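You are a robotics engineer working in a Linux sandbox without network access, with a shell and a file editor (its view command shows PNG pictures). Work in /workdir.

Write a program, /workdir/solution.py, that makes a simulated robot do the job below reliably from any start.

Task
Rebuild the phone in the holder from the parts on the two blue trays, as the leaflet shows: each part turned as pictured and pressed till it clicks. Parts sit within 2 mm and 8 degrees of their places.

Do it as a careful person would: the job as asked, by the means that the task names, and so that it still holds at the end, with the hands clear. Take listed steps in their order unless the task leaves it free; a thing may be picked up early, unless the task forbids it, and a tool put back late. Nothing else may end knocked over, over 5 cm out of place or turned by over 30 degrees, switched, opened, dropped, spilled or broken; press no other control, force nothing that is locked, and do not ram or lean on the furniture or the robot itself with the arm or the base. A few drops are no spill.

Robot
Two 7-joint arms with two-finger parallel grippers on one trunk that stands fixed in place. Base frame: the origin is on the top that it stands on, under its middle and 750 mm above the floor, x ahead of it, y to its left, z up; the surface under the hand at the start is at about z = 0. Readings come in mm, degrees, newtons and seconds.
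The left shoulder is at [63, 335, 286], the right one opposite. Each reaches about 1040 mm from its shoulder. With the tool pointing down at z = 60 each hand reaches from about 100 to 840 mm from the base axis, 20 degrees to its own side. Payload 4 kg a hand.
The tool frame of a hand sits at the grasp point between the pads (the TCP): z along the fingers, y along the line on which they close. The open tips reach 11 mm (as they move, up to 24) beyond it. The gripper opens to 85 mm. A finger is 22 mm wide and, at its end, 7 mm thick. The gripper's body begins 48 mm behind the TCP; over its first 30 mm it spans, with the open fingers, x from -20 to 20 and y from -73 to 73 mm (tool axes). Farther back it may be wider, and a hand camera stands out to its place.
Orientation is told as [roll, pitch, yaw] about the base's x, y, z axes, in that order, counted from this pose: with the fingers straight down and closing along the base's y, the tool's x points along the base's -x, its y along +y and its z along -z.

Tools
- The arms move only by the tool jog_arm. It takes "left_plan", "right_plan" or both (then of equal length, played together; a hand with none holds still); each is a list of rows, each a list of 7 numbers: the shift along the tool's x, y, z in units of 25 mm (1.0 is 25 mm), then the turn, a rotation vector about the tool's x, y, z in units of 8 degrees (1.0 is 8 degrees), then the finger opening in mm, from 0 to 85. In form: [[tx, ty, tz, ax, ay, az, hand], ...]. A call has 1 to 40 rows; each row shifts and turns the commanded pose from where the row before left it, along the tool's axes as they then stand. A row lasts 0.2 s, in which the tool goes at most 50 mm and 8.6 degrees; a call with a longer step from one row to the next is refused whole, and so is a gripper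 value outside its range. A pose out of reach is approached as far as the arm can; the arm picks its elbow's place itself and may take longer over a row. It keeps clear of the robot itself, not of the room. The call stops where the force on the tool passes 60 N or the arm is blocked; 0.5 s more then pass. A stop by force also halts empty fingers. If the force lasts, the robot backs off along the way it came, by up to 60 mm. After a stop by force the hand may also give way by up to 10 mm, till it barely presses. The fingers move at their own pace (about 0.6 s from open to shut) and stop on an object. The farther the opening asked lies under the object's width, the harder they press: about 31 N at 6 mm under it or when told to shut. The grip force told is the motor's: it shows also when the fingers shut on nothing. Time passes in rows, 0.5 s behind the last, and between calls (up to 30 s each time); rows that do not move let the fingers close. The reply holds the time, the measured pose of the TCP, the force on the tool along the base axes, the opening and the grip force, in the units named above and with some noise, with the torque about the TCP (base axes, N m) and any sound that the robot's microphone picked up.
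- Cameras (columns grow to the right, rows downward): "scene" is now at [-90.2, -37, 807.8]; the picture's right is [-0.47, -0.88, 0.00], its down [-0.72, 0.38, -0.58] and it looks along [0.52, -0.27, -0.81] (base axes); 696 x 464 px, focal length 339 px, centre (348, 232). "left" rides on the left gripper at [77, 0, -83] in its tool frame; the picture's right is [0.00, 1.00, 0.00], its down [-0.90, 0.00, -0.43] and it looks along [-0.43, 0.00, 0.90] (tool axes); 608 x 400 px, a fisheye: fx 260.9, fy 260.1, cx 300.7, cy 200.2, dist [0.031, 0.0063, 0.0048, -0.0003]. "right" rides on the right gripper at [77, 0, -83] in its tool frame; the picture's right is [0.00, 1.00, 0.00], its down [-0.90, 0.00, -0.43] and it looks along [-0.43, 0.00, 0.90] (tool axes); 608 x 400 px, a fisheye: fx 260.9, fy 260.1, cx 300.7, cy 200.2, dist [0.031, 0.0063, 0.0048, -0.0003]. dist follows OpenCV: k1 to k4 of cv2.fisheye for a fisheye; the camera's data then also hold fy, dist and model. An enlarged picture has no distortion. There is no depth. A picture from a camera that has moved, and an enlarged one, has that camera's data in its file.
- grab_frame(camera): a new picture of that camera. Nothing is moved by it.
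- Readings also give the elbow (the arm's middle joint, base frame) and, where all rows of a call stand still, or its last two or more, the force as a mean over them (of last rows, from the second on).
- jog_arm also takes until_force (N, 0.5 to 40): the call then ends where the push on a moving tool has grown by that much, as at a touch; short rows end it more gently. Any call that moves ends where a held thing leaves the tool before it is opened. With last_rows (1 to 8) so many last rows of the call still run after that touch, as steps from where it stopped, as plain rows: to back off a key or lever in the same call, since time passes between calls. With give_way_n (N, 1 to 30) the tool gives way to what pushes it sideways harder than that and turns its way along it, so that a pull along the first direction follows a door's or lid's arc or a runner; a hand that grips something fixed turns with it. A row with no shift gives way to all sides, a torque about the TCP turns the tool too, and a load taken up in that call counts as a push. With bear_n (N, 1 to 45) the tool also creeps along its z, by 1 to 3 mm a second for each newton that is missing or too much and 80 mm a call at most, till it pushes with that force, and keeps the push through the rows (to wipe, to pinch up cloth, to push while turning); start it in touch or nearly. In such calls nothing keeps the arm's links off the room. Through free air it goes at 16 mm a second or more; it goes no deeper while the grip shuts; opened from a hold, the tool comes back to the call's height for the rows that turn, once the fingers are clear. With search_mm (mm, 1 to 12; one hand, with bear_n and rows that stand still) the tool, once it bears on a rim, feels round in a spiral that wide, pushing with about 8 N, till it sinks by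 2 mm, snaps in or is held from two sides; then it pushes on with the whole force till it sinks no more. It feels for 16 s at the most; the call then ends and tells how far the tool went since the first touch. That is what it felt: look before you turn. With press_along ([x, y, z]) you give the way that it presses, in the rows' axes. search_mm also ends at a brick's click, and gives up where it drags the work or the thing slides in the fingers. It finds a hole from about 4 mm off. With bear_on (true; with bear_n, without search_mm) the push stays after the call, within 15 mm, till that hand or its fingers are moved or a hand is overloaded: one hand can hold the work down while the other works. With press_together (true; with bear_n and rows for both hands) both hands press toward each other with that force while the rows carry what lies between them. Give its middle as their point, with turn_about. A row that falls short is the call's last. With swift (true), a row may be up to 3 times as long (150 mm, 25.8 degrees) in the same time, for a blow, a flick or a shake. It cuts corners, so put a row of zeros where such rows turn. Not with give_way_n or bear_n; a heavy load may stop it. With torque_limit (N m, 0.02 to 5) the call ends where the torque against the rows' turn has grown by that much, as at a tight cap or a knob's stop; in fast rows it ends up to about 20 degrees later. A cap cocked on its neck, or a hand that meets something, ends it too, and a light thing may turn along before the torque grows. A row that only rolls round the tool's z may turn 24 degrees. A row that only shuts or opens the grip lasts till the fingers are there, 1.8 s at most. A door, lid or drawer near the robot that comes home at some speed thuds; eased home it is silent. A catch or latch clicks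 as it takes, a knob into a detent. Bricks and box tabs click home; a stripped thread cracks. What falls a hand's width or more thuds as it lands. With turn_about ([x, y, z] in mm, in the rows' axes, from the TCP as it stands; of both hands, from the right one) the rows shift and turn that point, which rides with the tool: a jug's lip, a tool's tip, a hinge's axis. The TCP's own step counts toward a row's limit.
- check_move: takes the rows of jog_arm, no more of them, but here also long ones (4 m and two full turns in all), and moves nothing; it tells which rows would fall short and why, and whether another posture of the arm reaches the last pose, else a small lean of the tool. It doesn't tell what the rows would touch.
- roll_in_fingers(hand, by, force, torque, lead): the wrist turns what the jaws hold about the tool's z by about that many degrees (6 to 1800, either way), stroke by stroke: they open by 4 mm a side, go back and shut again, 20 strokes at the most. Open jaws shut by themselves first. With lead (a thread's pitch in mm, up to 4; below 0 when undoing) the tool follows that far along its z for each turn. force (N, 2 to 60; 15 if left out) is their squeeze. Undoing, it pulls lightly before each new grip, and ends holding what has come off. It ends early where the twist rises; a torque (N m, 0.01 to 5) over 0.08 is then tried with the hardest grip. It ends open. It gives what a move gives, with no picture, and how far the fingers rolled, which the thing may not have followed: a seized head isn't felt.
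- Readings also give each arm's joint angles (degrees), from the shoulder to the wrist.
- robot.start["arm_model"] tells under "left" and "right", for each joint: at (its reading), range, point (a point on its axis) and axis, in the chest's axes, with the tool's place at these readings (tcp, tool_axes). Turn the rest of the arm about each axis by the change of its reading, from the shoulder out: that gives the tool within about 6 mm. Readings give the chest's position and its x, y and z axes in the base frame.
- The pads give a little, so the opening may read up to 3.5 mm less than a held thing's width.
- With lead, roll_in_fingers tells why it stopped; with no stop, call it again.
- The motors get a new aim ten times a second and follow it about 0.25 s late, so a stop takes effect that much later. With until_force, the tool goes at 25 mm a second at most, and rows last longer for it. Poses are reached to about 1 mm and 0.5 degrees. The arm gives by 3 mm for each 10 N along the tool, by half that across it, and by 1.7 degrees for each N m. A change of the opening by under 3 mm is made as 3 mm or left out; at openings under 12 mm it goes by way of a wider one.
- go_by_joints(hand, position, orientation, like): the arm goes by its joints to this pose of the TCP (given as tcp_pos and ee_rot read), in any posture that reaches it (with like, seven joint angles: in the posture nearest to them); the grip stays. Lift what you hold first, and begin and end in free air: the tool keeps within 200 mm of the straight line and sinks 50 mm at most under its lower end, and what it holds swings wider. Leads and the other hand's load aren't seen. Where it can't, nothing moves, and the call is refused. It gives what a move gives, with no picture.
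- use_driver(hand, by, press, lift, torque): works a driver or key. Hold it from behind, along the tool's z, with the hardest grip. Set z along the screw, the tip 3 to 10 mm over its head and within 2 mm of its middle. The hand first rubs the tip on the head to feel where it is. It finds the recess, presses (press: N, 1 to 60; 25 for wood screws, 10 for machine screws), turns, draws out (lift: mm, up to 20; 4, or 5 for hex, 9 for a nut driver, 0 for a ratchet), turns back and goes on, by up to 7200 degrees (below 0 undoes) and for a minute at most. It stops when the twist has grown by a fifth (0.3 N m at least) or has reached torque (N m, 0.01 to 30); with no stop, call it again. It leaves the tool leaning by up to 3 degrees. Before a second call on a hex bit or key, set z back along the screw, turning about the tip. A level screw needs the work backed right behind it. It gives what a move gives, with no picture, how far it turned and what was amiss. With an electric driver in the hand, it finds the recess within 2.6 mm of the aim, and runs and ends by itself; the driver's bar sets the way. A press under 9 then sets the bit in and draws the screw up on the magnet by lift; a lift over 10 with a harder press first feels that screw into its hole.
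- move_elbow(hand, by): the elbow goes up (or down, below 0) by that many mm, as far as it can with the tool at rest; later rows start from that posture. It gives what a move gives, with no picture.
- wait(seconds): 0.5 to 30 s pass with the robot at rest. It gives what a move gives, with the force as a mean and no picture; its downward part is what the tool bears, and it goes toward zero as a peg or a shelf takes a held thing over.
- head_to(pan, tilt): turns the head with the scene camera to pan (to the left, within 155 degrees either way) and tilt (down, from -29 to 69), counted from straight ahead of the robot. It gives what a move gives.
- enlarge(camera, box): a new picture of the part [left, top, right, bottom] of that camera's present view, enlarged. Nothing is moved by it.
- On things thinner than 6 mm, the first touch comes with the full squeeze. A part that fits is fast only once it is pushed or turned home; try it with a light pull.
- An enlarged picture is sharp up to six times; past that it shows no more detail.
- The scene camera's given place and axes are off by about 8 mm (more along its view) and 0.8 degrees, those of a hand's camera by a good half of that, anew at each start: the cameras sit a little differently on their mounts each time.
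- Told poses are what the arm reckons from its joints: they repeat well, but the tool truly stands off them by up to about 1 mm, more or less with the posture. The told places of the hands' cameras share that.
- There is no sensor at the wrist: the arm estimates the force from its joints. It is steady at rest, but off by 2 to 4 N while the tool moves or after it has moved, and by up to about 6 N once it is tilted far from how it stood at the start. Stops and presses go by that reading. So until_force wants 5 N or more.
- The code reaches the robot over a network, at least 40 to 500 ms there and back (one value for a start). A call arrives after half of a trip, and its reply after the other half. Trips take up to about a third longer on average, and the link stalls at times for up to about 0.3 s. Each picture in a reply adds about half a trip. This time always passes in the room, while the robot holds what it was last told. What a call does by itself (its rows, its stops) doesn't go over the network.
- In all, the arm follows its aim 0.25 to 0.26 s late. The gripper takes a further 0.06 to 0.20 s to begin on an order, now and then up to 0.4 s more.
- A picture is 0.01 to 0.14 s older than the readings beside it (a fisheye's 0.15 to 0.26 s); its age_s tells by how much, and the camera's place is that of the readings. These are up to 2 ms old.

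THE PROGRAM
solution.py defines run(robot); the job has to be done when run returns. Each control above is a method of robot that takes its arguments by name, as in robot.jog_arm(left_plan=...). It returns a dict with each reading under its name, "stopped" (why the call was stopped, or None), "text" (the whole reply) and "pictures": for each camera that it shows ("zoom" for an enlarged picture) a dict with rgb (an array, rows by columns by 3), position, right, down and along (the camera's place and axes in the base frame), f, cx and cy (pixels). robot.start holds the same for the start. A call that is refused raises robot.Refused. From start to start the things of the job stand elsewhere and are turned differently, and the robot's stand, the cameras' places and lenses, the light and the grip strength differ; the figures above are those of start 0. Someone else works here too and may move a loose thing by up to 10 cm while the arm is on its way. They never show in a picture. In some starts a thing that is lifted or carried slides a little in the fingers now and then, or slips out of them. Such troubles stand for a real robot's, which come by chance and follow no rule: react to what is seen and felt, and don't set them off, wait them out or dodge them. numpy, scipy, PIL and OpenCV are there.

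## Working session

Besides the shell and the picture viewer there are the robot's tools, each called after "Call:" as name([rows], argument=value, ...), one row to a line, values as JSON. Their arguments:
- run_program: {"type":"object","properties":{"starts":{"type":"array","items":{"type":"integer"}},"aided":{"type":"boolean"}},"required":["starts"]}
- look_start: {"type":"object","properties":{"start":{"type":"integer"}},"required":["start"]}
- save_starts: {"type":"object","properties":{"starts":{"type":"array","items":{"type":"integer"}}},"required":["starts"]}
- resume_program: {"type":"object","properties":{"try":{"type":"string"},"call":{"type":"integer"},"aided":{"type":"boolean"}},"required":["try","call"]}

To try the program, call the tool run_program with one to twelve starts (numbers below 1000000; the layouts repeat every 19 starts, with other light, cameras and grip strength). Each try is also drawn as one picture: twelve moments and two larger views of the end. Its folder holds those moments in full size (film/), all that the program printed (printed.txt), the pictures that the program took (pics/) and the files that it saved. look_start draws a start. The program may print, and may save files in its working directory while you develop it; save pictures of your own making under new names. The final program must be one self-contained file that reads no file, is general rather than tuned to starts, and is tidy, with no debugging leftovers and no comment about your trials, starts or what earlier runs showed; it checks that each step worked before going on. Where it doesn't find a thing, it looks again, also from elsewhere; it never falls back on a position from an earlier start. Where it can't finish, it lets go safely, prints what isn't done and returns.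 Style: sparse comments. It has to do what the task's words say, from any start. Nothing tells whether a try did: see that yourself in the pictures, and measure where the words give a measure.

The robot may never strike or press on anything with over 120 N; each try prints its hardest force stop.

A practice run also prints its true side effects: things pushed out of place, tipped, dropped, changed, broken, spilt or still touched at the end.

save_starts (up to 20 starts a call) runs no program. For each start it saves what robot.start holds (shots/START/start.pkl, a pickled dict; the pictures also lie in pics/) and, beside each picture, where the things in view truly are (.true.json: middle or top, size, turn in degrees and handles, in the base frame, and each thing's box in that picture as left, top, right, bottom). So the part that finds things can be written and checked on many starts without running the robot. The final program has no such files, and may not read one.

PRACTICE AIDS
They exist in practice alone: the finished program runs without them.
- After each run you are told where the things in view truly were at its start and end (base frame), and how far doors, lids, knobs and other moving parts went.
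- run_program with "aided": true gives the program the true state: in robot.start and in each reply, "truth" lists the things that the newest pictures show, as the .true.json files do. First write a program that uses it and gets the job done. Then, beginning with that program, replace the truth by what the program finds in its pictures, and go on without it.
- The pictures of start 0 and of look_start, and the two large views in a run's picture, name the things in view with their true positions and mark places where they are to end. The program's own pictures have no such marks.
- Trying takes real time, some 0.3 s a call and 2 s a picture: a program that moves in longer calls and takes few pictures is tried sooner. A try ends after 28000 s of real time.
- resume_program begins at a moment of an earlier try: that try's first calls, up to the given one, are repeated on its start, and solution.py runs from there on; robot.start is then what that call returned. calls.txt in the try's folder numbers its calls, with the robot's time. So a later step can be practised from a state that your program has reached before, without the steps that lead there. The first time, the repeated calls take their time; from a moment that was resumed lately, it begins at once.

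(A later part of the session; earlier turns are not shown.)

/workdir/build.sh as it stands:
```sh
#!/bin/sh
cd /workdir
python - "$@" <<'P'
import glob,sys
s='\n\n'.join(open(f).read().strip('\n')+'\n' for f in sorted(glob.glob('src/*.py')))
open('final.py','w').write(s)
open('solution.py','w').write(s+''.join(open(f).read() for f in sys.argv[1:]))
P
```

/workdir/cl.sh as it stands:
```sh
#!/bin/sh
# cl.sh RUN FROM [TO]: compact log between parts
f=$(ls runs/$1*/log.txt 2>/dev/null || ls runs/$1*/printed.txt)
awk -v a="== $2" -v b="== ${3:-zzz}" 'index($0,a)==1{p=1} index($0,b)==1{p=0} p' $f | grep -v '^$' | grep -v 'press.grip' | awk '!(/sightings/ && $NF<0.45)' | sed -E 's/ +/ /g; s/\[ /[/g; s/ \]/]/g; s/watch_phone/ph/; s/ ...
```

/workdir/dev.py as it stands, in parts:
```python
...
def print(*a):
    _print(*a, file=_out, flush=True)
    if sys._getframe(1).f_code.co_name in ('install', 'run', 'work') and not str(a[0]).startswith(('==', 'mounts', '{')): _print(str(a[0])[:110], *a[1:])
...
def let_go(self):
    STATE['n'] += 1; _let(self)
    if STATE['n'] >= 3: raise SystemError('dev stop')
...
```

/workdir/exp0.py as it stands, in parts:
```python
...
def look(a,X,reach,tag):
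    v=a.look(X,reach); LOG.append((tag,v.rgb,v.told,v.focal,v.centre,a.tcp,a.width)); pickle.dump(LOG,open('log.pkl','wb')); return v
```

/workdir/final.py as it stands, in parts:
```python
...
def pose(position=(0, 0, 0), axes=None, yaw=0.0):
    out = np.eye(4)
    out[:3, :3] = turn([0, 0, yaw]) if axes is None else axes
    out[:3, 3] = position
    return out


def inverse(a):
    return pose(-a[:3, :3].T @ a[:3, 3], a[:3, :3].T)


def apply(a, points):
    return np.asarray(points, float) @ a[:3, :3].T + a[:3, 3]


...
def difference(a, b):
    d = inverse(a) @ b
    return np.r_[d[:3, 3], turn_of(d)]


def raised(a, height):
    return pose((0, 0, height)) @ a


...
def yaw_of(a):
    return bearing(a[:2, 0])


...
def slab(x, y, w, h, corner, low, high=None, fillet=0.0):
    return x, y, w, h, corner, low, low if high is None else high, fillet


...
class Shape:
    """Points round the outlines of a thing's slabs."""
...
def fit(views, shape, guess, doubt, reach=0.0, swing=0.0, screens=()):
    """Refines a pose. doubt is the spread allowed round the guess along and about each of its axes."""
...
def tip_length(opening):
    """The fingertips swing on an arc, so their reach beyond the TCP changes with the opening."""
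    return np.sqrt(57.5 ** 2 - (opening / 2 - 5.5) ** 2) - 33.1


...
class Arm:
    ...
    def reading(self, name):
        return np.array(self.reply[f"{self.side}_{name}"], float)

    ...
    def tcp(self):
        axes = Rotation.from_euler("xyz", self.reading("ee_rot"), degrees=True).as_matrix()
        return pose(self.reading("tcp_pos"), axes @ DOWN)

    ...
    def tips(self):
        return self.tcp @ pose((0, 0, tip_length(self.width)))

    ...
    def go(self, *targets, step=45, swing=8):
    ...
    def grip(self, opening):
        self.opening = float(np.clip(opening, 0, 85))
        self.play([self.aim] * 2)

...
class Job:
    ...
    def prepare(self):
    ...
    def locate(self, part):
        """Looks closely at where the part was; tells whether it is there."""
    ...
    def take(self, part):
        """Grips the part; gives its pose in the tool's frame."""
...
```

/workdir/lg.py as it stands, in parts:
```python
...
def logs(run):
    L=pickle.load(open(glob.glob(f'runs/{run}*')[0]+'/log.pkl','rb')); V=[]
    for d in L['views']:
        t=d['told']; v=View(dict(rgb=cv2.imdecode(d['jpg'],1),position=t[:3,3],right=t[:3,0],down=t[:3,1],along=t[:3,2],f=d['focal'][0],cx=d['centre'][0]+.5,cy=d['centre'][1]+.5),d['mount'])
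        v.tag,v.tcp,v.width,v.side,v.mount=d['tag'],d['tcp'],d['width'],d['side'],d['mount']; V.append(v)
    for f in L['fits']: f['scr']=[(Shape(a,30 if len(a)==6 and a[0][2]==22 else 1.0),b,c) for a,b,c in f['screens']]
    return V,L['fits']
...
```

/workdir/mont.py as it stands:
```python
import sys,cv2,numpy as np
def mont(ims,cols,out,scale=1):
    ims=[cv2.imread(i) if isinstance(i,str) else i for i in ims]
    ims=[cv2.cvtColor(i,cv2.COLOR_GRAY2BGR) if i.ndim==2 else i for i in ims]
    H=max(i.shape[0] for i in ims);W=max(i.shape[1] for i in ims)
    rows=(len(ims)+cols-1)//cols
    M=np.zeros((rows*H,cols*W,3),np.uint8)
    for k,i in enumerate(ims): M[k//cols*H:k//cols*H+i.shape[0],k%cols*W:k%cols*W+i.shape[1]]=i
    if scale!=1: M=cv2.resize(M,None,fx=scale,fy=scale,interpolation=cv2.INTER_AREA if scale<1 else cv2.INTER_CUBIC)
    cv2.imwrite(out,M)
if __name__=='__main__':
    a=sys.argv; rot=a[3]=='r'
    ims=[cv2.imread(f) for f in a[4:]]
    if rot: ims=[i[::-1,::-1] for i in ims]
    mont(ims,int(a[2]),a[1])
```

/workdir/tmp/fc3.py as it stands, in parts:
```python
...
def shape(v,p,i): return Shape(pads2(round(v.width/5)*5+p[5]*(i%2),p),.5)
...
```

View /workdir/tmp/a.png

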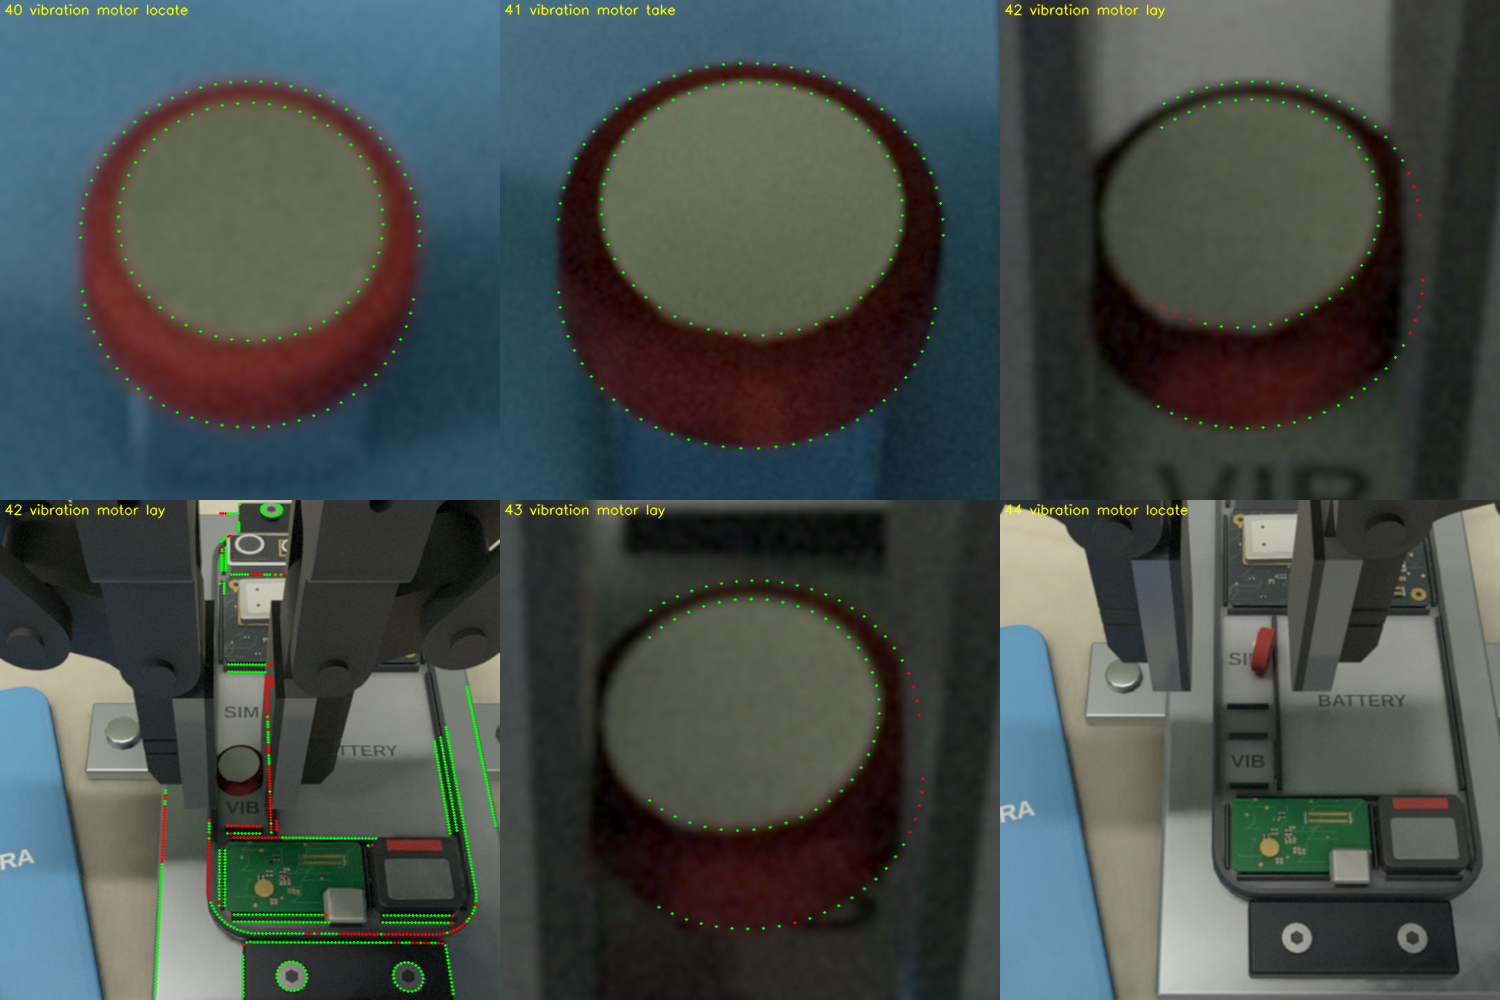

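```bash
cd /workdir && grep -n -E " 36[0-9]\.| 37[0-3]\." runs/021_start9/calls.txt; cat exp0.py | head -40; cat sh.py
cat > exp.py <<'E'
def run(robot):
    np.set_printoptions(precision=2, suppress=True, linewidth=200)
    arm = Arm(robot, 'right'); arm.opening = 7
    ims = []
    def shot(t):
        v = arm.look(arm.tips[:3, 3] * [1, 1, 0] + [0, 0, 20], 25); ims.append(v.rgb[::-1, ::-1, ::-1])
        print(t, arm.tips[:3, 3], arm.width, arm.reading('wrist_force'), [l for l in arm.reply['text'].split('\n') if 'heard' in l or 'stop' in l])
    shot('start')
    arm.grip(15); shot('open')
    arm.go(raised(arm.aim, 4), step=5); shot('up4')
    arm.go(raised(arm.aim, 11), step=5); shot('up15')
    cv2.imwrite('m.png', np.hstack([cv2.resize((255*(i/255.)**.6).astype(np.uint8), (380, 380)) for i in ims]))
E
./build.sh exp.py
```

```text
239:239 360.8 s jog_arm
240:240 362.5 s jog_arm
241:241 363.5 s jog_arm
242:242 365.2 s jog_arm
243:243 366.2 s jog_arm
244:244 367.9 s jog_arm
245:245 369.1 s jog_arm
246:246 370.7 s jog_arm
247:247 371.7 s jog_arm
248:248 371.8 s enlarge
import pickle
np.set_printoptions(precision=2,suppress=True,linewidth=200)
LOG=[]
def say(a,tag):
    r=a.reply; extra=[l for l in r['text'].split('\n') if not l.startswith(('time','left','right','chest','head'))]
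    print(f"{r['time']:.1f}",tag,a.tcp[:3,3],'aim-tcp',a.aim[:3,3]-a.tcp[:3,3],'F',a.reading('wrist_force'),'w',a.width,a.reading('gripper_force'),extra)
def look(a,X,reach,tag):
    v=a.look(X,reach); LOG.append((tag,v.rgb,v.told,v.focal,v.centre,a.tcp,a.width)); pickle.dump(LOG,open('log.pkl','wb')); return v
import pickle,cv2,numpy as np,glob,sys
from mont import mont
L=pickle.load(open(glob.glob(f'runs/{sys.argv[1]}*')[0]+'/log.pkl','rb'))
sel=[l for l in L if len(sys.argv)<4 or any(k in l[0] for k in sys.argv[3:])]; c=int(sys.argv[2]); s=1400//c; ims=[]
for l in sel:
    im=cv2.resize(np.ascontiguousarray(l[1][::-1,::-1,::-1]),(s,s),interpolation=cv2.INTER_AREA); im=(255*(im/255.)**.7).astype(np.uint8)
    cv2.putText(im,l[0],(4,14),0,.45,(0,255,255),1,cv2.LINE_AA); ims.append(im)
mont(ims,c,'tmp/a.png')
```

Call:
resume_program(try="021_start9", call=244)

```text
start 9: the program ran to its end; ended at 372 s after 8 calls; force stops 0; side effects: none; picture: runs/022_start9/film.png
truly, at the start (base frame, mm): rear camera middle [243.0, 171.0, 16.0], turned -75.0 degrees; earpiece middle [259.0, 111.0, 15.0], turned -75.0 degrees; front camera middle [274.0, 53.0, 16.0], turned -75.0 degrees; main board middle [304.0, -229.0, 15.0], turned -105.0 degrees; shield can middle [189.0, 157.0, 14.0], turned -75.0 degrees; charging board middle [203.0, 96.0, 16.0], turned -75.0 degrees; loudspeaker middle [220.0, 39.0, 16.0], turned -75.0 degrees; sim reader middle [135.0, 143.0, 15.0], turned -75.0 degrees; vibration motor middle [151.0, 83.0, 15.0], turned -75.0 degrees; slim battery middle [290.0, -305.0, 16.0], turned -105.0 degrees; flex strip middle [203.0, -282.0, 15.0], turned -105.0 degrees; board cover middle [223.0, -207.0, 15.0], turned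 -105.0 degrees; port bracket middle [166.0, 25.0, 15.0], turned -75.0 degrees; teal back cover middle [227.0, -372.0, 16.0], turned -105.0 degrees; phone leaflet middle [550.0, 42.0, 133.0], turned -98.0 degrees; large blue kitting tray middle [243.0, -295.0, 9.0], turned -105.0 degrees
truly, at the end (base frame, mm): rear camera middle [351.0, -36.0, 20.0], turned -90.0 degrees; earpiece middle [351.0, -56.0, 19.0], turned -90.0 degrees; front camera middle [351.0, -69.0, 20.0], turned -90.0 degrees; main board middle [327.0, -50.0, 19.0], turned -90.0 degrees; shield can middle [332.0, -40.0, 21.0], turned -88.0 degrees; charging board middle [246.0, -40.0, 20.0], turned -90.0 degrees; loudspeaker middle [248.0, -66.0, 20.0], turned -90.0 degrees; sim reader middle [135.0, 143.0, 15.0], turned -75.0 degrees; vibration motor middle [267.0, -28.0, 20.0], turned -99.0 degrees; slim battery middle [290.0, -305.0, 16.0], turned -105.0 degrees; flex strip middle [203.0, -282.0, 15.0], turned -105.0 degrees; board cover middle [223.0, -207.0, 15.0], turned -105.0 degrees; port bracket middle [166.0, 25.0, 15.0], turned -75.0 degrees; teal back cover middle [227.0, -372.0, 16.0], turned -105.0 degrees; small blue kitting tray middle [203.0, 96.0, 8.0], turned -75.0 degrees; large blue kitting tray middle [243.0, -295.0, 9.0], turned -105.0 degrees
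start [267.46 -27.6   19.  ] 11.1 [ 1.6 -2.   1.8] ["stopped in row 5 (right hand): the force on the tool changed by as much as was asked; the commanded pose now lies on the row's line, as far along as the tool got"]
open [267.46 -27.6   19.03] 14.7 [ 1.8 -1.6  0.9] []
up4 [267.86 -27.26  23.23] 14.7 [ 1.  -0.8 -1.2] []
up15 [267.36 -27.46  34.33] 14.7 [ 1.3 -1.9 -1.6] []
```

```bash
cd /workdir; ls runs | tail -1; cp runs/022*/m.png tmp/a.png
```

```text
022_start9
```

View /workdir/tmp/a.png

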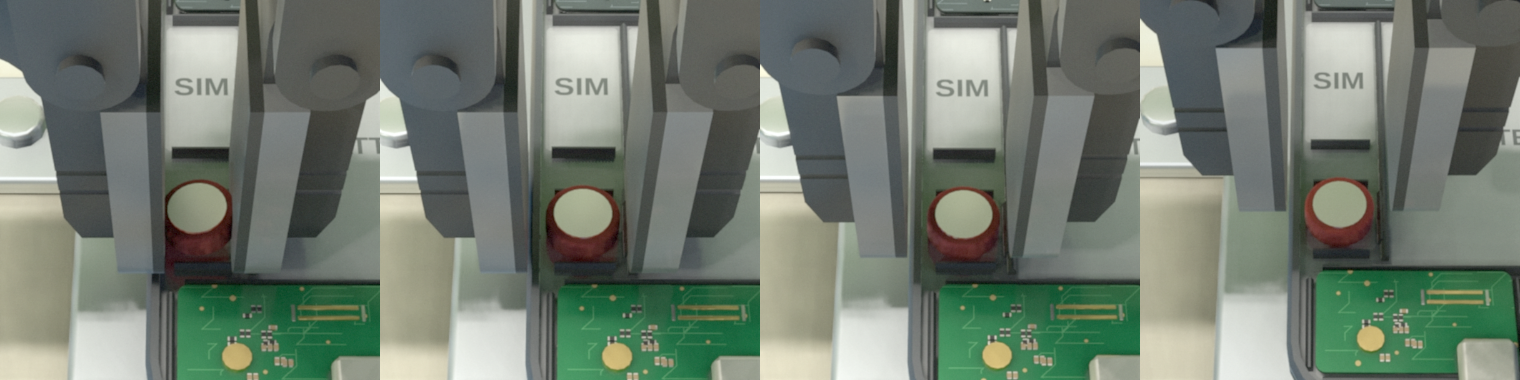

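```bash
cd /workdir && sed -i "s/arm.opening = 7/arm.opening = 15/; s/    arm.grip(15); shot('open')\n//" exp.py && python - <<'E'
s=open('/workdir/exp.py').read().replace("    arm.grip(15); shot('open')\n","").replace("20], 25)","20], 40)")
open('/workdir/exp.py','w').write(s)
E
./build.sh exp.py
```

```text
(no output)
```

Call:
resume_program(try="021_start9", call=245)

```text
start 9: the program ran to its end; ended at 372 s after 6 calls; force stops 0; side effects: none; picture: runs/023_start9/film.png
truly, at the start (base frame, mm): rear camera middle [243.0, 171.0, 16.0], turned -75.0 degrees; earpiece middle [259.0, 111.0, 15.0], turned -75.0 degrees; front camera middle [274.0, 53.0, 16.0], turned -75.0 degrees; main board middle [304.0, -229.0, 15.0], turned -105.0 degrees; shield can middle [189.0, 157.0, 14.0], turned -75.0 degrees; charging board middle [203.0, 96.0, 16.0], turned -75.0 degrees; loudspeaker middle [220.0, 39.0, 16.0], turned -75.0 degrees; sim reader middle [135.0, 143.0, 15.0], turned -75.0 degrees; vibration motor middle [151.0, 83.0, 15.0], turned -75.0 degrees; slim battery middle [290.0, -305.0, 16.0], turned -105.0 degrees; flex strip middle [203.0, -282.0, 15.0], turned -105.0 degrees; board cover middle [223.0, -207.0, 15.0], turned -105.0 degrees; port bracket middle [166.0, 25.0, 15.0], turned -75.0 degrees; teal back cover middle [227.0, -372.0, 16.0], turned -105.0 degrees; phone leaflet middle [550.0, 42.0, 133.0], turned -98.0 degrees; large blue kitting tray middle [243.0, -295.0, 9.0], turned -105.0 degrees
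truly, at the end (base frame, mm): rear camera middle [351.0, -36.0, 20.0], turned -90.0 degrees; main board middle [327.0, -50.0, 19.0], turned -90.0 degrees; shield can middle [332.0, -40.0, 21.0], turned -88.0 degrees; charging board middle [246.0, -40.0, 20.0], turned -90.0 degrees; loudspeaker middle [248.0, -66.0, 20.0], turned -90.0 degrees; sim reader middle [135.0, 143.0, 15.0], turned -75.0 degrees; vibration motor middle [295.0, -32.0, 22.0], turned -15.0 degrees; slim battery middle [290.0, -305.0, 16.0], turned -105.0 degrees; flex strip middle [203.0, -282.0, 15.0], turned -105.0 degrees; board cover middle [223.0, -207.0, 15.0], turned -105.0 degrees; port bracket middle [166.0, 25.0, 15.0], turned -75.0 degrees; teal back cover middle [227.0, -372.0, 16.0], turned -105.0 degrees; small blue kitting tray middle [203.0, 96.0, 8.0], turned -75.0 degrees; large blue kitting tray middle [243.0, -295.0, 9.0], turned -105.0 degrees; phone leaflet middle [550.0, 42.0, 133.0], turned -98.0 degrees; thumb nut middle [272.0, 296.0, 14.0], turned -90.0 degrees
start [267.56 -27.4   19.13] 14.7 [ 1.7 -1.9  1.1] []
up4 [267.46 -27.36  23.43] 14.7 [-0.4 -1.9 -1.3] []
up15 [268.16 -27.96  34.23] 14.7 [-0.3 -1.4 -1. ] []
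```

```bash
cd /workdir; ls runs | tail -1; cp runs/023*/m.png tmp/a.png
```

```text
023_start9
```

View /workdir/tmp/a.png

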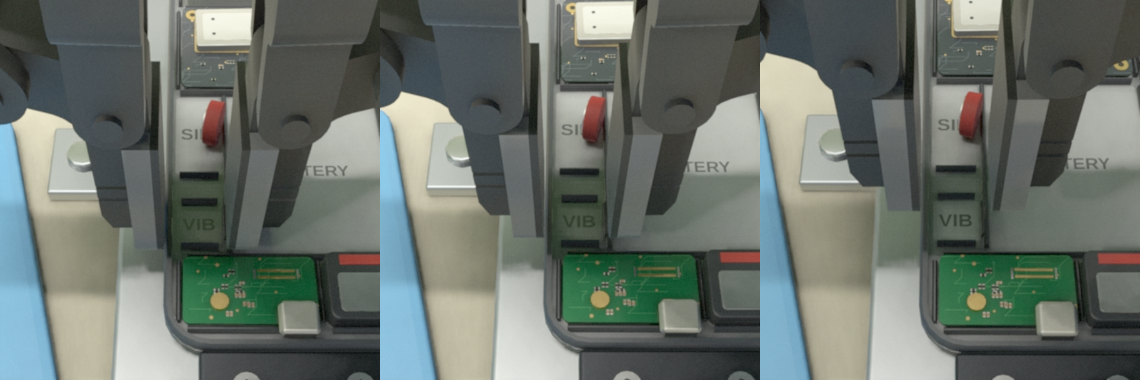

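```bash
cd /workdir && python lg.py 021_start7 4 36 37 38 39 42 43p 66 67 67p 68p 69 70
```

```text
(no output)
```

View /workdir/tmp/a.png

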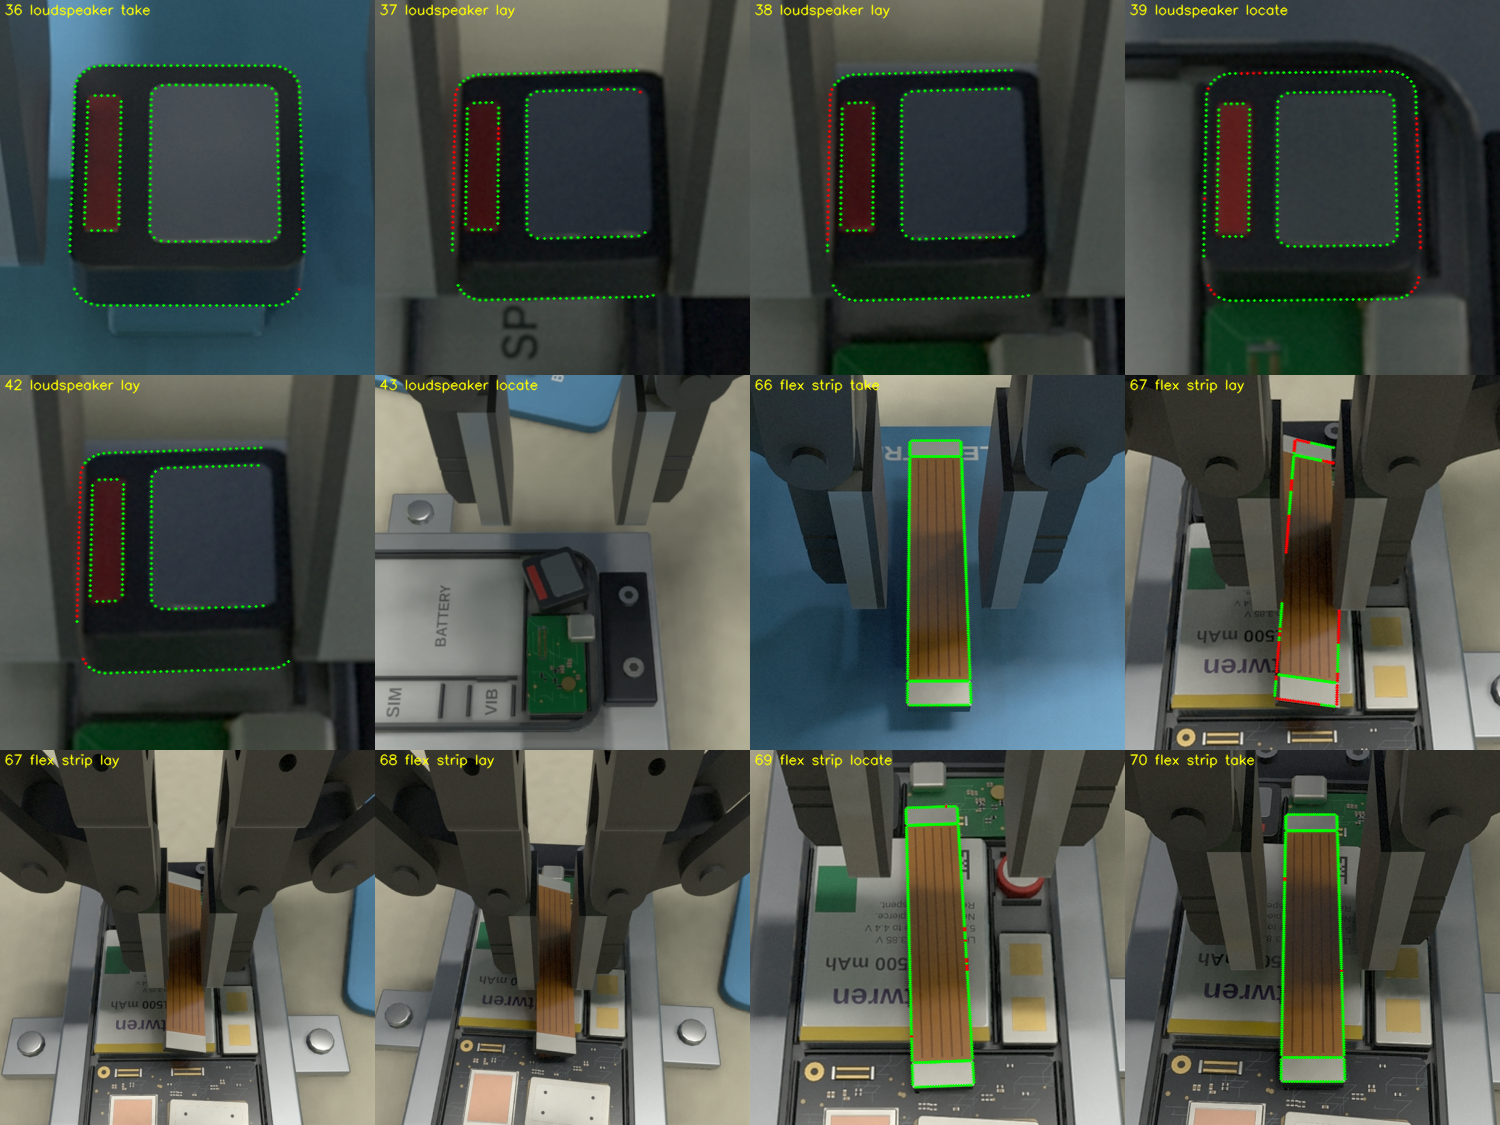

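```bash
cd /workdir
cat > exp.py <<'E'
np.set_printoptions(precision=1, suppress=True, linewidth=200)
def run(robot):
    out = open('log.txt', 'w')
    job = Job(robot); job.prepare()
    P = {p.name: p for p in job.todo}
    P['flex strip'].grips = P['flex strip'].grips[::-1]
    for name in ('vibration motor', 'loudspeaker', 'earpiece', 'flex strip'):
        part = P[name]; foot = None
        try:
            for u in (0.3, 7, 0.7, 4, 1.5):
                if not job.locate(part): print(name, 'lost', file=out); break
                g, arm = job.grasp, job.grasp.arm
                grip = arm.grip; arm.grip = lambda o: grip(g.width - u)
                try: held = job.take(part)
                except Trouble as t: held = inverse(arm.tcp) @ part.place
                arm.grip = grip
                w, f = arm.width, arm.reading('gripper_force'); low = arm.aim; p0 = part.place
                arm.go(raised(low, 4)); ds = []
                for wait in (0, 4, 8):
                    if wait: arm.reply = robot.wait(seconds=wait)
                    v = arm.look(apply(arm.tcp @ held, [0, 0, part.top]), part.shape.radius + 12)
                    s = fit([v], part.shape, arm.tcp @ held, [.4, .4, 1.2, 3, 3, 2 if part.period else .01], 3, 4 if part.period else 0, [arm.screen])
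                    d = difference(arm.tcp @ held, s.place); R = -held[:3, :3]
                    ds.append(f'{R @ d[:3]}{R @ d[3:]} s{s.share:.2f}')
                arm.go(raised(low, -max(0, d[2]) * .7)); arm.grip(g.width + 4); arm.go(raised(low, 15))
                v = arm.look(apply(p0, [0, 0, part.top]), part.shape.radius + 20)
                s = fit([v], part.shape, p0, [3, 3, .3, 1, 1, 3 if part.period else .01], 4, 6 if part.period else 0, [arm.screen])
                print(name[:5], u, 'w', w, arm.opening, 'F', f, *ds, 'rel', difference(p0, s.place)[[0, 1, 5]], f's{s.share:.2f}', file=out, flush=True)
        except Trouble as t: print(name, t, file=out); job.let_go()
E
./build.sh exp.py
```

```text
(no output)
```

Call:
run_program(starts=[9,7])

```text
start 9: the program ran to its end; ended at 658 s after 399 calls; force stops 0; side effects: none; picture: runs/024_start9/film.png
truly, at the start (base frame, mm): rear camera middle [243.0, 171.0, 16.0], turned -75.0 degrees; earpiece middle [259.0, 111.0, 15.0], turned -75.0 degrees; front camera middle [274.0, 53.0, 16.0], turned -75.0 degrees; main board middle [304.0, -229.0, 15.0], turned -105.0 degrees; shield can middle [189.0, 157.0, 14.0], turned -75.0 degrees; charging board middle [203.0, 96.0, 16.0], turned -75.0 degrees; loudspeaker middle [220.0, 39.0, 16.0], turned -75.0 degrees; sim reader middle [135.0, 143.0, 15.0], turned -75.0 degrees; vibration motor middle [151.0, 83.0, 15.0], turned -75.0 degrees; slim battery middle [290.0, -305.0, 16.0], turned -105.0 degrees; flex strip middle [203.0, -282.0, 15.0], turned -105.0 degrees; board cover middle [223.0, -207.0, 15.0], turned -105.0 degrees; port bracket middle [166.0, 25.0, 15.0], turned -75.0 degrees; teal back cover middle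 [227.0, -372.0, 16.0], turned -105.0 degrees; phone leaflet middle [550.0, 42.0, 133.0], turned -98.0 degrees; large blue kitting tray middle [243.0, -295.0, 9.0], turned -105.0 degrees
truly, at the end (base frame, mm): rear camera middle [243.0, 171.0, 16.0], turned -75.0 degrees; earpiece middle [258.0, 113.0, 15.0], turned -75.0 degrees; front camera middle [274.0, 53.0, 16.0], turned -75.0 degrees; main board middle [304.0, -229.0, 15.0], turned -105.0 degrees; shield can middle [189.0, 157.0, 14.0], turned -75.0 degrees; charging board middle [203.0, 96.0, 16.0], turned -75.0 degrees; loudspeaker middle [221.0, 40.0, 16.0], turned -75.0 degrees; sim reader middle [135.0, 142.0, 15.0], turned -75.0 degrees; slim battery middle [290.0, -305.0, 16.0], turned -105.0 degrees; flex strip middle [203.0, -283.0, 15.0], turned -105.0 degrees; board cover middle [223.0, -207.0, 15.0], turned -105.0 degrees; port bracket middle [166.0, 25.0, 15.0], turned -75.0 degrees; teal back cover middle [227.0, -372.0, 16.0], turned -105.0 degrees; large blue kitting tray middle [243.0, -295.0, 9.0], turned -105.0 degrees; small blue kitting tray middle [203.0, 96.0, 8.0], turned -75.0 degrees

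start 7: the program ran to its end; ended at 770 s after 382 calls; force stops 0; side effects: none; picture: runs/024_start7/film.png
truly, at the start (base frame, mm): rear camera middle [291.0, 177.0, 16.0], turned -106.0 degrees; earpiece middle [274.0, 118.0, 15.0], turned -106.0 degrees; front camera middle [258.0, 60.0, 16.0], turned -106.0 degrees; main board middle [344.0, -226.0, 15.0], turned -106.0 degrees; shield can middle [237.0, 192.0, 14.0], turned -106.0 degrees; charging board middle [218.0, 133.0, 16.0], turned -106.0 degrees; loudspeaker middle [204.0, 75.0, 16.0], turned -106.0 degrees; sim reader middle [183.0, 207.0, 15.0], turned -106.0 degrees; vibration motor middle [166.0, 148.0, 15.0], turned -106.0 degrees; slim battery middle [328.0, -301.0, 16.0], turned -106.0 degrees; flex strip middle [242.0, -276.0, 15.0], turned -106.0 degrees; board cover middle [264.0, -202.0, 15.0], turned -106.0 degrees; port bracket middle [150.0, 90.0, 15.0], turned -106.0 degrees; teal back cover middle [263.0, -366.0, 16.0], turned -106.0 degrees; phone leaflet middle [573.0, -52.0, 133.0], turned -91.0 degrees; thumb nut middle [386.0, 296.0, 14.0], turned -90.0 degrees
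truly, at the end (base frame, mm): rear camera middle [291.0, 177.0, 16.0], turned -106.0 degrees; earpiece middle [278.0, 137.0, 7.0], turned 76.0 degrees; front camera middle [258.0, 60.0, 16.0], turned -106.0 degrees; main board middle [344.0, -226.0, 15.0], turned -106.0 degrees; shield can middle [237.0, 192.0, 14.0], turned -106.0 degrees; charging board middle [218.0, 133.0, 16.0], turned -106.0 degrees; loudspeaker middle [204.0, 85.0, 14.0], turned -106.0 degrees; sim reader middle [183.0, 207.0, 15.0], turned -106.0 degrees; slim battery middle [328.0, -301.0, 16.0], turned -106.0 degrees; flex strip middle [248.0, -273.0, 15.0], turned -110.0 degrees; board cover middle [264.0, -202.0, 15.0], turned -106.0 degrees; port bracket middle [150.0, 90.0, 15.0], turned -106.0 degrees; teal back cover middle [263.0, -366.0, 16.0], turned -106.0 degrees; large blue kitting tray middle [281.0, -290.0, 9.0], turned -106.0 degrees; phone leaflet middle [573.0, -52.0, 133.0], turned -91.0 degrees; small blue kitting tray middle [218.0, 133.0, 8.0], turned -106.0 degrees
```

```bash
cd /workdir; cat runs/024*/log.txt | sed -E 's/ +/ /g; s/\[ /[/g; s/ \]/]/g'
```

```text
vibra 0.3 w 11.2 15.0 F 1.5 [-0.3 -0.7 0.2][-7. 1.6 -0.] s0.92 [-0.3 -0.6 0.4][-6.9 1.8 -0.] s0.93 [-0.3 -0.6 0.4][-6.9 1.8 -0.] s0.93 rel [-0.7 0.5 -0.] s0.96
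vibra 7 w 11.7 15.0 F 18.8 [-0. -0.2 0.1][0.8 0.6 0.] s0.54 [0.3 -0.9 0.7][10.9 1.6 0.] s0.80 [0.3 -0.9 0.7][10.9 1.5 0.] s0.81 rel [-0.2 0.7 -0.] s0.97
vibra 0.7 w 11.7 15.0 F 3.0 [0.4 -0.9 1.1][10.1 1.7 0.] s0.87 [0.3 -1. 1.][9.9 1.7 0.] s0.87 [0.3 -1. 1.][9.9 1.7 0.] s0.87 rel [-0.8 1.3 -0.] s0.97
vibra 4 w 11.2 15.0 F 18.3 [0.1 -0.9 0.4][6.4 1.8 0.] s0.88 [0.1 -0.8 0.6][6.4 1.8 0.] s0.90 [0.1 -0.8 0.6][6.3 1.7 0.] s0.90 rel [-1.9 0.3 -0.] s0.96
vibra 1.5 w 10.9 15.0 F 30.1 [0.1 -1. -0.1][3.4 1.3 0.] s0.86 [0.1 -0.9 0.1][3.4 1.4 0.] s0.90 [0.1 -0.9 0.2][3.4 1.2 0.] s0.88 rel [2. 1.6 0.] s0.29
louds 0.3 w 17.2 21.0 F 1.1 [0.4 1. 0.5][5.3 1.7 -0.4] s0.92 [0.4 1. 0.6][5.4 1.7 -0.4] s0.92 [0.4 1. 0.6][5.3 1.7 -0.4] s0.91 rel [-1.8 -0.5 -0.1] s0.82
louds 7 w 17.2 21.0 F 18.9 [0.2 1.2 0.7][0.6 2. -0.5] s0.84 [-0. 1.1 1.][0.7 1.8 -0.3] s0.83 [-0. 1. 1.][0.9 1.8 -0.1] s0.84 rel [-2.1 -0.9 -0.4] s0.86
louds 0.7 w 17.2 21.0 F 2.9 [0.4 0.9 0.2][5.5 2.3 -0.4] s0.91 [0.3 1. 0.3][5.5 2.4 -0.3] s0.91 [0.3 0.8 0.2][5.6 2.4 -0.4] s0.91 rel [-1.6 -0.7 0.] s0.83
louds 4 w 16.9 21.0 F 17.0 [0.4 1.7 -0.3][0.7 1.8 0.5] s0.81 [0.3 1.4 -0.1][0.5 2.1 0.4] s0.82 [0.3 1.4 -0.1][0.4 2.1 0.4] s0.82 rel [-3.7 -0.8 0.5] s0.54
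loudspeaker lost
earpi 0.3 w 9.1 13.0 F 1.4 [0.1 1.1 1.1][3. -1.5 0.4] s0.72 [0.2 1.1 1.2][3.1 -1.6 0.4] s0.74 [0.3 1.1 2.6][2.8 6.4 0.3] s0.96 rel [-0.9 -0.8 0.1] s0.91
earpi 7 w 9.1 13.0 F 23.2 [0.2 1. 0.5][3.2 -1. 0.8] s0.64 [0.1 1. 0.6][2.5 -1.1 0.8] s0.66 [0.1 1. 0.6][2.6 -1. 0.7] s0.66 rel [-1.8 -0.3 0.3] s0.90
earpi 0.7 w 9.1 13.0 F 1.8 [-0.3 1.3 0.][3.2 0.2 0.8] s0.89 [-0.3 1.3 0.][3. 0.1 0.8] s0.89 [-0.3 1.4 -0.1][3.6 0.2 0.2] s0.87 rel [-1.3 2.3 -1.4] s0.51
earpiece the right arm was stopped (stopped in row 1 (right hand): the held thing left the tool; the commanded pose is now the measured one)
flex 0.3 w 67.1 71.5 F 0.0 [-2.1 -2.3 -0.1][1.1 -1.3 0.5] s0.83 [-2.2 -2.5 -0.3][1. -1.4 0.3] s0.85 [-2.1 -2.5 -0.2][0.9 -1.3 0.3] s0.84 rel [-0.1 -0.9 -0.3] s0.87
flex 7 w 67.1 71.5 F 18.3 [-0.1 0.3 0.4][-1.8 1.8 0.1] s0.94 [0.1 0.1 0.6][-1.9 1.8 -0.] s0.94 [0.1 0.1 0.6][-1.8 1.8 0.] s0.94 rel [-1.3 4.2 0.] s0.84
flex 0.7 w 67.1 71.5 F 0.1 [-2.5 3.2 0.7][-0.7 -2.2 -0.9] s0.92 [-2.6 3.1 0.8][-0.6 -1.9 -0.8] s0.93 [-2.6 3.1 0.7][-0.7 -2. -0.9] s0.93 rel [0.2 -2.1 -0.6] s0.75
flex 4 w 66.8 71.5 F 18.1 [-0.1 0.5 0.9][-2.2 1.9 -0.1] s0.94 [0.1 0.3 0.9][-2.1 1.8 -0.] s0.94 [0.1 0.3 0.9][-2.2 1.9 -0.1] s0.94 rel [-1. -0.4 -0.4] s0.77
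flex 1.5 w 67.1 71.5 F 2.0 [-0.2 -0.2 0.7][2.2 1.9 -0.1] s0.95 [-0.1 -0.4 0.9][2.1 1.9 -0.1] s0.94 [-0.1 -0.4 0.9][2.1 2. -0.2] s0.95 rel [-1.5 -0.7 0.] s0.77
vibra 0.3 w 10.7 15.0 F 0.9 [0. 0.3 0.6][1.7 0.7 0.] s0.97 [0. 0.3 0.7][1.6 0.8 0.] s0.97 [0. 0.2 0.7][1.6 0.9 0.] s0.97 rel [0.1 -0. -0.] s0.98
vibra 7 w 10.7 15.0 F 19.2 [-0.1 0.2 0.][-0.1 0.6 0.] s0.97 [-0.1 0.1 0.1][0.1 0.4 0.] s0.97 [-0.1 0.2 0.1][0.2 0.4 0.] s0.97 rel [-0.2 -0. -0.] s0.98
vibra 0.7 w 10.7 15.0 F 0.7 [-0.1 -0.4 0.5][-2.1 1.1 0.] s0.96 [-0.1 -0.4 0.4][-2. 1.1 0.] s0.97 [-0.1 -0.4 0.4][-2.1 1.2 0.] s0.96 rel [0.2 -0. -0.] s0.97
vibra 4 w 10.7 15.0 F 19.4 [0.2 0.4 1.4][-0.7 0.6 0.] s0.96 [0.1 0.3 1.3][-0.7 0.6 0.] s0.96 [0.1 0.3 1.3][-0.7 0.7 0.] s0.97 rel [-0.3 -0.6 -0.] s0.99
vibra 1.5 w 10.7 15.0 F 19.5 [-0.1 0.2 0.6][-0.9 0.4 -0.] s0.97 [-0.1 0.2 0.6][-1.1 0.4 -0.] s0.97 [-0.1 0.2 0.6][-1. 0.3 -0.] s0.97 rel [0.7 -0.4 -0.] s0.98
louds 0.3 w 16.8 21.0 F 0.9 [-0.1 0.6 0.5][-0.3 0.6 0.5] s0.90 [-0.1 0.6 0.6][-0.5 0.4 0.5] s0.91 [-0.1 0.6 0.6][-0.4 0.4 0.5] s0.94 rel [-0.2 0.5 0.1] s0.90
louds 7 w 16.8 21.0 F 20.0 [0.1 0.3 0.4][-0.1 0.7 0.] s0.93 [0.2 0.3 0.4][-0.1 0.9 0.] s0.94 [0.2 0.3 0.4][-0. 0.9 0.] s0.94 rel [-0. 0.1 0.] s0.90
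louds 0.7 w 16.8 21.0 F 2.2 [0.1 0.3 0.6][-0.1 0.8 0.1] s0.93 [0.1 0.3 0.8][-0.3 0.7 0.2] s0.92 [0.1 0.3 0.8][-0.3 0.7 0.2] s0.93 rel [-0.4 0.1 0.2] s0.90
louds 4 w 17.2 21.0 F 19.1 [-0.3 -0.3 1.3][3.1 1. -0.2] s0.93 [-0.3 -0.3 1.3][3. 1. -0.3] s0.93 [-0.3 -0.3 1.3][3. 1. -0.3] s0.92 rel [-0.4 0.2 -0.1] s0.90
louds 1.5 w 16.8 21.0 F 18.5 [-0.1 0.2 0.4][0.1 0.6 -0.1] s0.95 [-0.1 0.2 0.4][0.1 0.7 -0.1] s0.94 [-0.1 0.2 0.4][0.1 0.7 -0.1] s0.93 rel [-0.3 0.2 0.1] s0.91
earpi 0.3 w 9.2 13.0 F 1.8 [0. 0.3 0.7][-1.1 -0.4 0.7] s0.93 [0. 0.3 0.7][-1.4 -0.3 0.7] s0.93 [0.1 0.3 0.7][-1.2 -0.4 0.8] s0.93 rel [-0.4 0.2 0.] s0.94
earpi 7 w 8.8 13.0 F 19.2 [0.1 0.2 1.2][0.4 -0.6 0.7] s0.92 [0.1 0.3 1.2][0.1 -0.7 0.4] s0.90 [0.1 0.3 1.3][0.4 -0.8 0.6] s0.91 rel [-0.1 0.1 -0.] s0.96
earpi 0.7 w 9.2 13.0 F 1.8 [-0.1 0. 0.3][-1. -0.3 0.7] s0.90 [-0.1 0.1 0.2][-0.9 -0.1 0.7] s0.90 [-0.2 0.1 0.2][-0.9 -0.1 0.5] s0.91 rel [0.2 0.2 0.1] s0.95
earpi 4 w 8.8 13.0 F 23.8 [-0.1 0.3 0.3][0. 0.2 0.5] s0.91 [-0. 0.3 0.4][0. 0.1 0.3] s0.89 [-0.1 0.3 0.4][0.1 0.1 0.4] s0.91 rel [-0.3 -1.1 0.2] s0.92
earpi 1.5 w 8.8 13.0 F 21.1 [0.1 0.4 0.3][0.4 -0.5 0.3] s0.93 [0.1 0.3 0.4][0.3 -0.5 0.2] s0.92 [0.1 0.3 0.4][0.2 -0.5 0.2] s0.93 rel [-0.4 -0.2 -0.1] s0.94
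flex 0.3 w 67.2 71.5 F 0.1 [-1.1 -1.1 -2.7][0.6 -1.2 0.4] s0.83 [-1.1 -1.2 -2.8][0.5 -1.6 0.3] s0.84 [-1.5 -1.3 -2.3][-0.2 -2. -0.3] s0.83 rel [-0.1 0.3 0.] s0.89
flex 7 w 66.8 71.5 F 19.3 [0.2 0. -0.5][-0.7 0.5 0.2] s0.94 [0.2 0.1 -0.6][-0.6 0.5 0.2] s0.94 [0.2 0.1 -0.6][-0.6 0.6 0.2] s0.93 rel [0. -0.7 -0.3] s0.88
flex 0.7 w 67.2 71.5 F 0.0 [-2.9 -2.7 -1.2][2.1 -4.4 0.7] s0.78 [-2.7 -2.7 -1.1][1.9 -4.4 0.6] s0.80 [-2.7 -2.8 -1.1][2. -4.4 0.7] s0.80 rel [0. 0.5 0.1] s0.82
flex 4 w 67.2 71.5 F 18.4 [0.3 0.4 0.1][-2. 0.6 0.3] s0.93 [0.3 0.5 0.1][-2. 0.6 0.4] s0.94 [0.2 0.5 0.1][-2. 0.6 0.3] s0.94 rel [0.7 0.1 -0.] s0.88
flex 1.5 w 67.2 71.5 F 1.5 [0.4 0.9 1.5][-4.4 2.2 0.6] s0.94 [0.4 0.9 1.5][-4.6 2.2 0.4] s0.94 [0.4 0.9 1.6][-4.5 2.1 0.5] s0.94 rel [0.4 -0. 0.1] s0.89
```

```bash
cd /workdir && cat > tmp/t2.py <<'E'
import sys; runs=sys.argv[1:]; sys.argv=['x']
exec(open('lg.py').read())
for run in runs:
  V,F=logs(run); print(run)
  for i,v in enumerate(V):
    if not v.tag.endswith(('lay','take','calibrate')): continue
    if v.tag.endswith('lay') and V[i-1].tag.endswith('lay'): continue
    w=v.width; frame=v.tcp@pose((0,0,tip_length(w)),np.roll(np.eye(3),1,axis=0))
    out=[]
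    if v.tag.endswith('calibrate'): continue
    for side in (-1,1):
        sh=Shape([slab(side*(w/2+3.85),-15,6.7,25,0,11),slab(side*(w/2+4.65),-15,5.1,25,0,11.01)],.5)
        keep=np.abs(sh.normal[:,0])>.5
        for k in ('xy','normal','low','high','fillet','slab'): setattr(sh,k,getattr(sh,k)[keep])
        s=fit([v],sh,frame,[3,.01,.01,.01,.01,3],2.0,0)
        d=difference(frame,s.place); out.append(f'{d[0]:5.2f} r{d[5]:4.1f} s{s.share:.2f} n{s.count:3d}')
    f=[f for f in F if f['view']==i and f['who'] in('lay','take')][0]
    h=inverse(v.tcp)@f['place']
    if v.tag.endswith('lay'): print(i,v.side[0],v.tag[:8].ljust(8),f'w{w:5.1f}',*out,'| part y %.2f'%apply(h,[0,0,2])[1], 'roll %.1f'%np.degrees(h[1,2]))
E
python tmp/t2.py 021_start7 021_start13
```

```text
021_start7
7 r earpiece w  9.1 -0.78 r-0.0 s0.76 n196 -2.17 r-0.1 s0.64 n196 | part y -1.43 roll -4.3
12 r front ca w  9.9 -1.03 r 0.1 s0.78 n196 -2.24 r-0.1 s0.82 n196 | part y -1.43 roll -3.7
17 r rear cam w 12.7 -0.74 r-0.0 s0.80 n196 -1.61 r-0.3 s0.81 n196 | part y -1.20 roll 0.1
22 r main boa w 52.0 -0.92 r-0.5 s0.53 n196 -0.09 r 0.4 s0.57 n196 | part y -0.41 roll -0.1
27 r shield c w 23.9  0.36 r-0.3 s0.55 n196 -0.29 r-0.1 s0.57 n196 | part y 0.17 roll 8.1
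32 r charging w 30.4  0.10 r-0.5 s0.50 n196 -0.12 r 0.0 s0.49 n196 | part y 0.11 roll 6.1
37 r loudspea w 17.2 -0.82 r 0.1 s0.82 n196 -2.20 r 0.1 s0.78 n196 | part y -1.41 roll 1.9
41 r loudspea w 17.2 -0.30 r 0.1 s0.82 n196 -1.63 r 0.1 s0.76 n196 | part y -1.03 roll 2.5
47 r loudspea w 17.2 -0.65 r 0.0 s0.83 n196 -1.97 r 0.0 s0.76 n196 | part y -1.20 roll -0.6
52 r vibratio w 11.2  0.56 r-0.2 s0.52 n196 -0.94 r 0.3 s0.57 n196 | part y -0.07 roll -2.9
57 r sim read w 12.0  0.45 r 0.1 s0.52 n196 -0.34 r 0.1 s0.51 n196 | part y 0.13 roll -1.5
62 r slim bat w 40.0 -0.90 r-0.6 s0.54 n196 -0.72 r 0.1 s0.64 n196 | part y -0.54 roll 0.1
67 l flex str w 11.2  0.96 r 0.1 s0.89 n196 -1.09 r 0.2 s0.88 n196 | part y -0.81 roll -12.2
021_start13
7 l earpiece w  9.3  0.82 r 0.2 s0.91 n196 -1.31 r 0.2 s0.86 n196 | part y -0.22 roll -0.6
12 l front ca w  9.9  0.43 r 0.2 s0.87 n196 -1.32 r 0.3 s0.85 n196 | part y -0.32 roll -0.0
17 l rear cam w 12.8  0.69 r-0.0 s0.88 n196 -0.86 r 0.1 s0.93 n196 | part y -0.03 roll -0.4
22 l main boa w 51.9  0.02 r-0.1 s0.77 n196 -1.12 r 0.1 s0.87 n196 | part y -0.55 roll 1.4
27 r shield c w 24.1  0.48 r-0.3 s0.86 n196 -1.36 r 0.0 s0.94 n196 | part y -0.43 roll 4.0
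32 r charging w 30.7  0.25 r-0.2 s0.87 n196 -1.45 r 0.0 s0.80 n196 | part y -0.46 roll 1.2
37 r loudspea w 16.8 -0.57 r-0.2 s0.72 n196 -1.48 r 0.1 s0.77 n196 | part y -0.94 roll 0.2
41 r loudspea w 17.1 -0.35 r-0.3 s0.66 n196 -1.40 r 0.1 s0.69 n196 | part y -0.70 roll 0.7
46 r vibratio w 11.3 -1.74 r-0.0 s0.76 n196  1.49 r 0.3 s0.37 n196 | part y -2.53 roll -5.6
51 r sim read w 11.9 -1.66 r-0.1 s0.82 n196 -1.27 r-0.2 s0.38 n196 | part y -2.20 roll 0.5
56 r slim bat w 40.0  0.34 r-0.0 s0.81 n196 -0.98 r 0.0 s0.93 n196 | part y -0.32 roll 0.6
61 l flex str w 11.9  0.57 r-0.0 s0.84 n196 -1.27 r 0.1 s0.85 n196 | part y -0.35 roll 0.2
66 l port bra w 29.9  0.28 r-0.2 s0.83 n196 -1.09 r-0.1 s0.88 n196 | part y -0.44 roll 1.4
71 l board co w 51.3  0.78 r-0.2 s0.91 n196 -0.82 r 0.0 s0.84 n196 | part y -0.01 roll -0.1
75 l board co w 51.3  0.95 r-0.2 s0.90 n196 -0.64 r 0.0 s0.84 n196 | part y 0.10 roll 3.1
80 r teal bac w 60.0  0.26 r-0.3 s0.91 n196 -0.76 r 0.3 s0.82 n196 | part y -0.29 roll -1.2
```

```bash
cd /workdir && cat > tmp/t3.py <<'E'
import sys; runs=sys.argv[1:]; sys.argv=['x']
exec(open('lg.py').read())
for run in runs:
  V,F=logs(run); print(run); ref={}
  for i,v in enumerate(V):
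    m=inverse(v.tcp)@v.told; ref.setdefault(v.side,m)
    if v.tag.endswith(('lay',)) and not V[i-1].tag.endswith('lay') and v.side=='right': print(i,v.side[0],v.tag[:8].ljust(8),m[:3,3].round(2),difference(ref[v.side],m)[3:].round(2), 'yaw %.0f'%yaw_of(v.tcp))
E
python tmp/t3.py 021_start13; python lg.py 021_start13 4 45p 46p 50p 51p 26p 27p 36p 37p
```

```text
021_start13
27 r shield c [ 76.15   0.88 -83.33] [-0.09 -0.01  0.01] yaw 0
32 r charging [ 76.16   0.81 -82.93] [-0.09 -0.04 -0.01] yaw 0
37 r loudspea [ 77.53   0.66 -83.13] [ 0.   -0.11  0.01] yaw -90
41 r loudspea [ 78.03   0.72 -83.09] [-0.05 -0.06 -0.01] yaw -90
46 r vibratio [ 77.71  -0.85 -83.11] [-0.13 -0.18 -0.04] yaw -180
51 r sim read [ 77.79  -0.67 -83.03] [-0.18 -0.06 -0.02] yaw -180
56 r slim bat [ 76.25   1.11 -83.27] [-0.07 -0.05 -0.02] yaw -0
80 r teal bac [ 76.56   1.29 -83.21] [-0.06 -0.09  0.05] yaw 1
```

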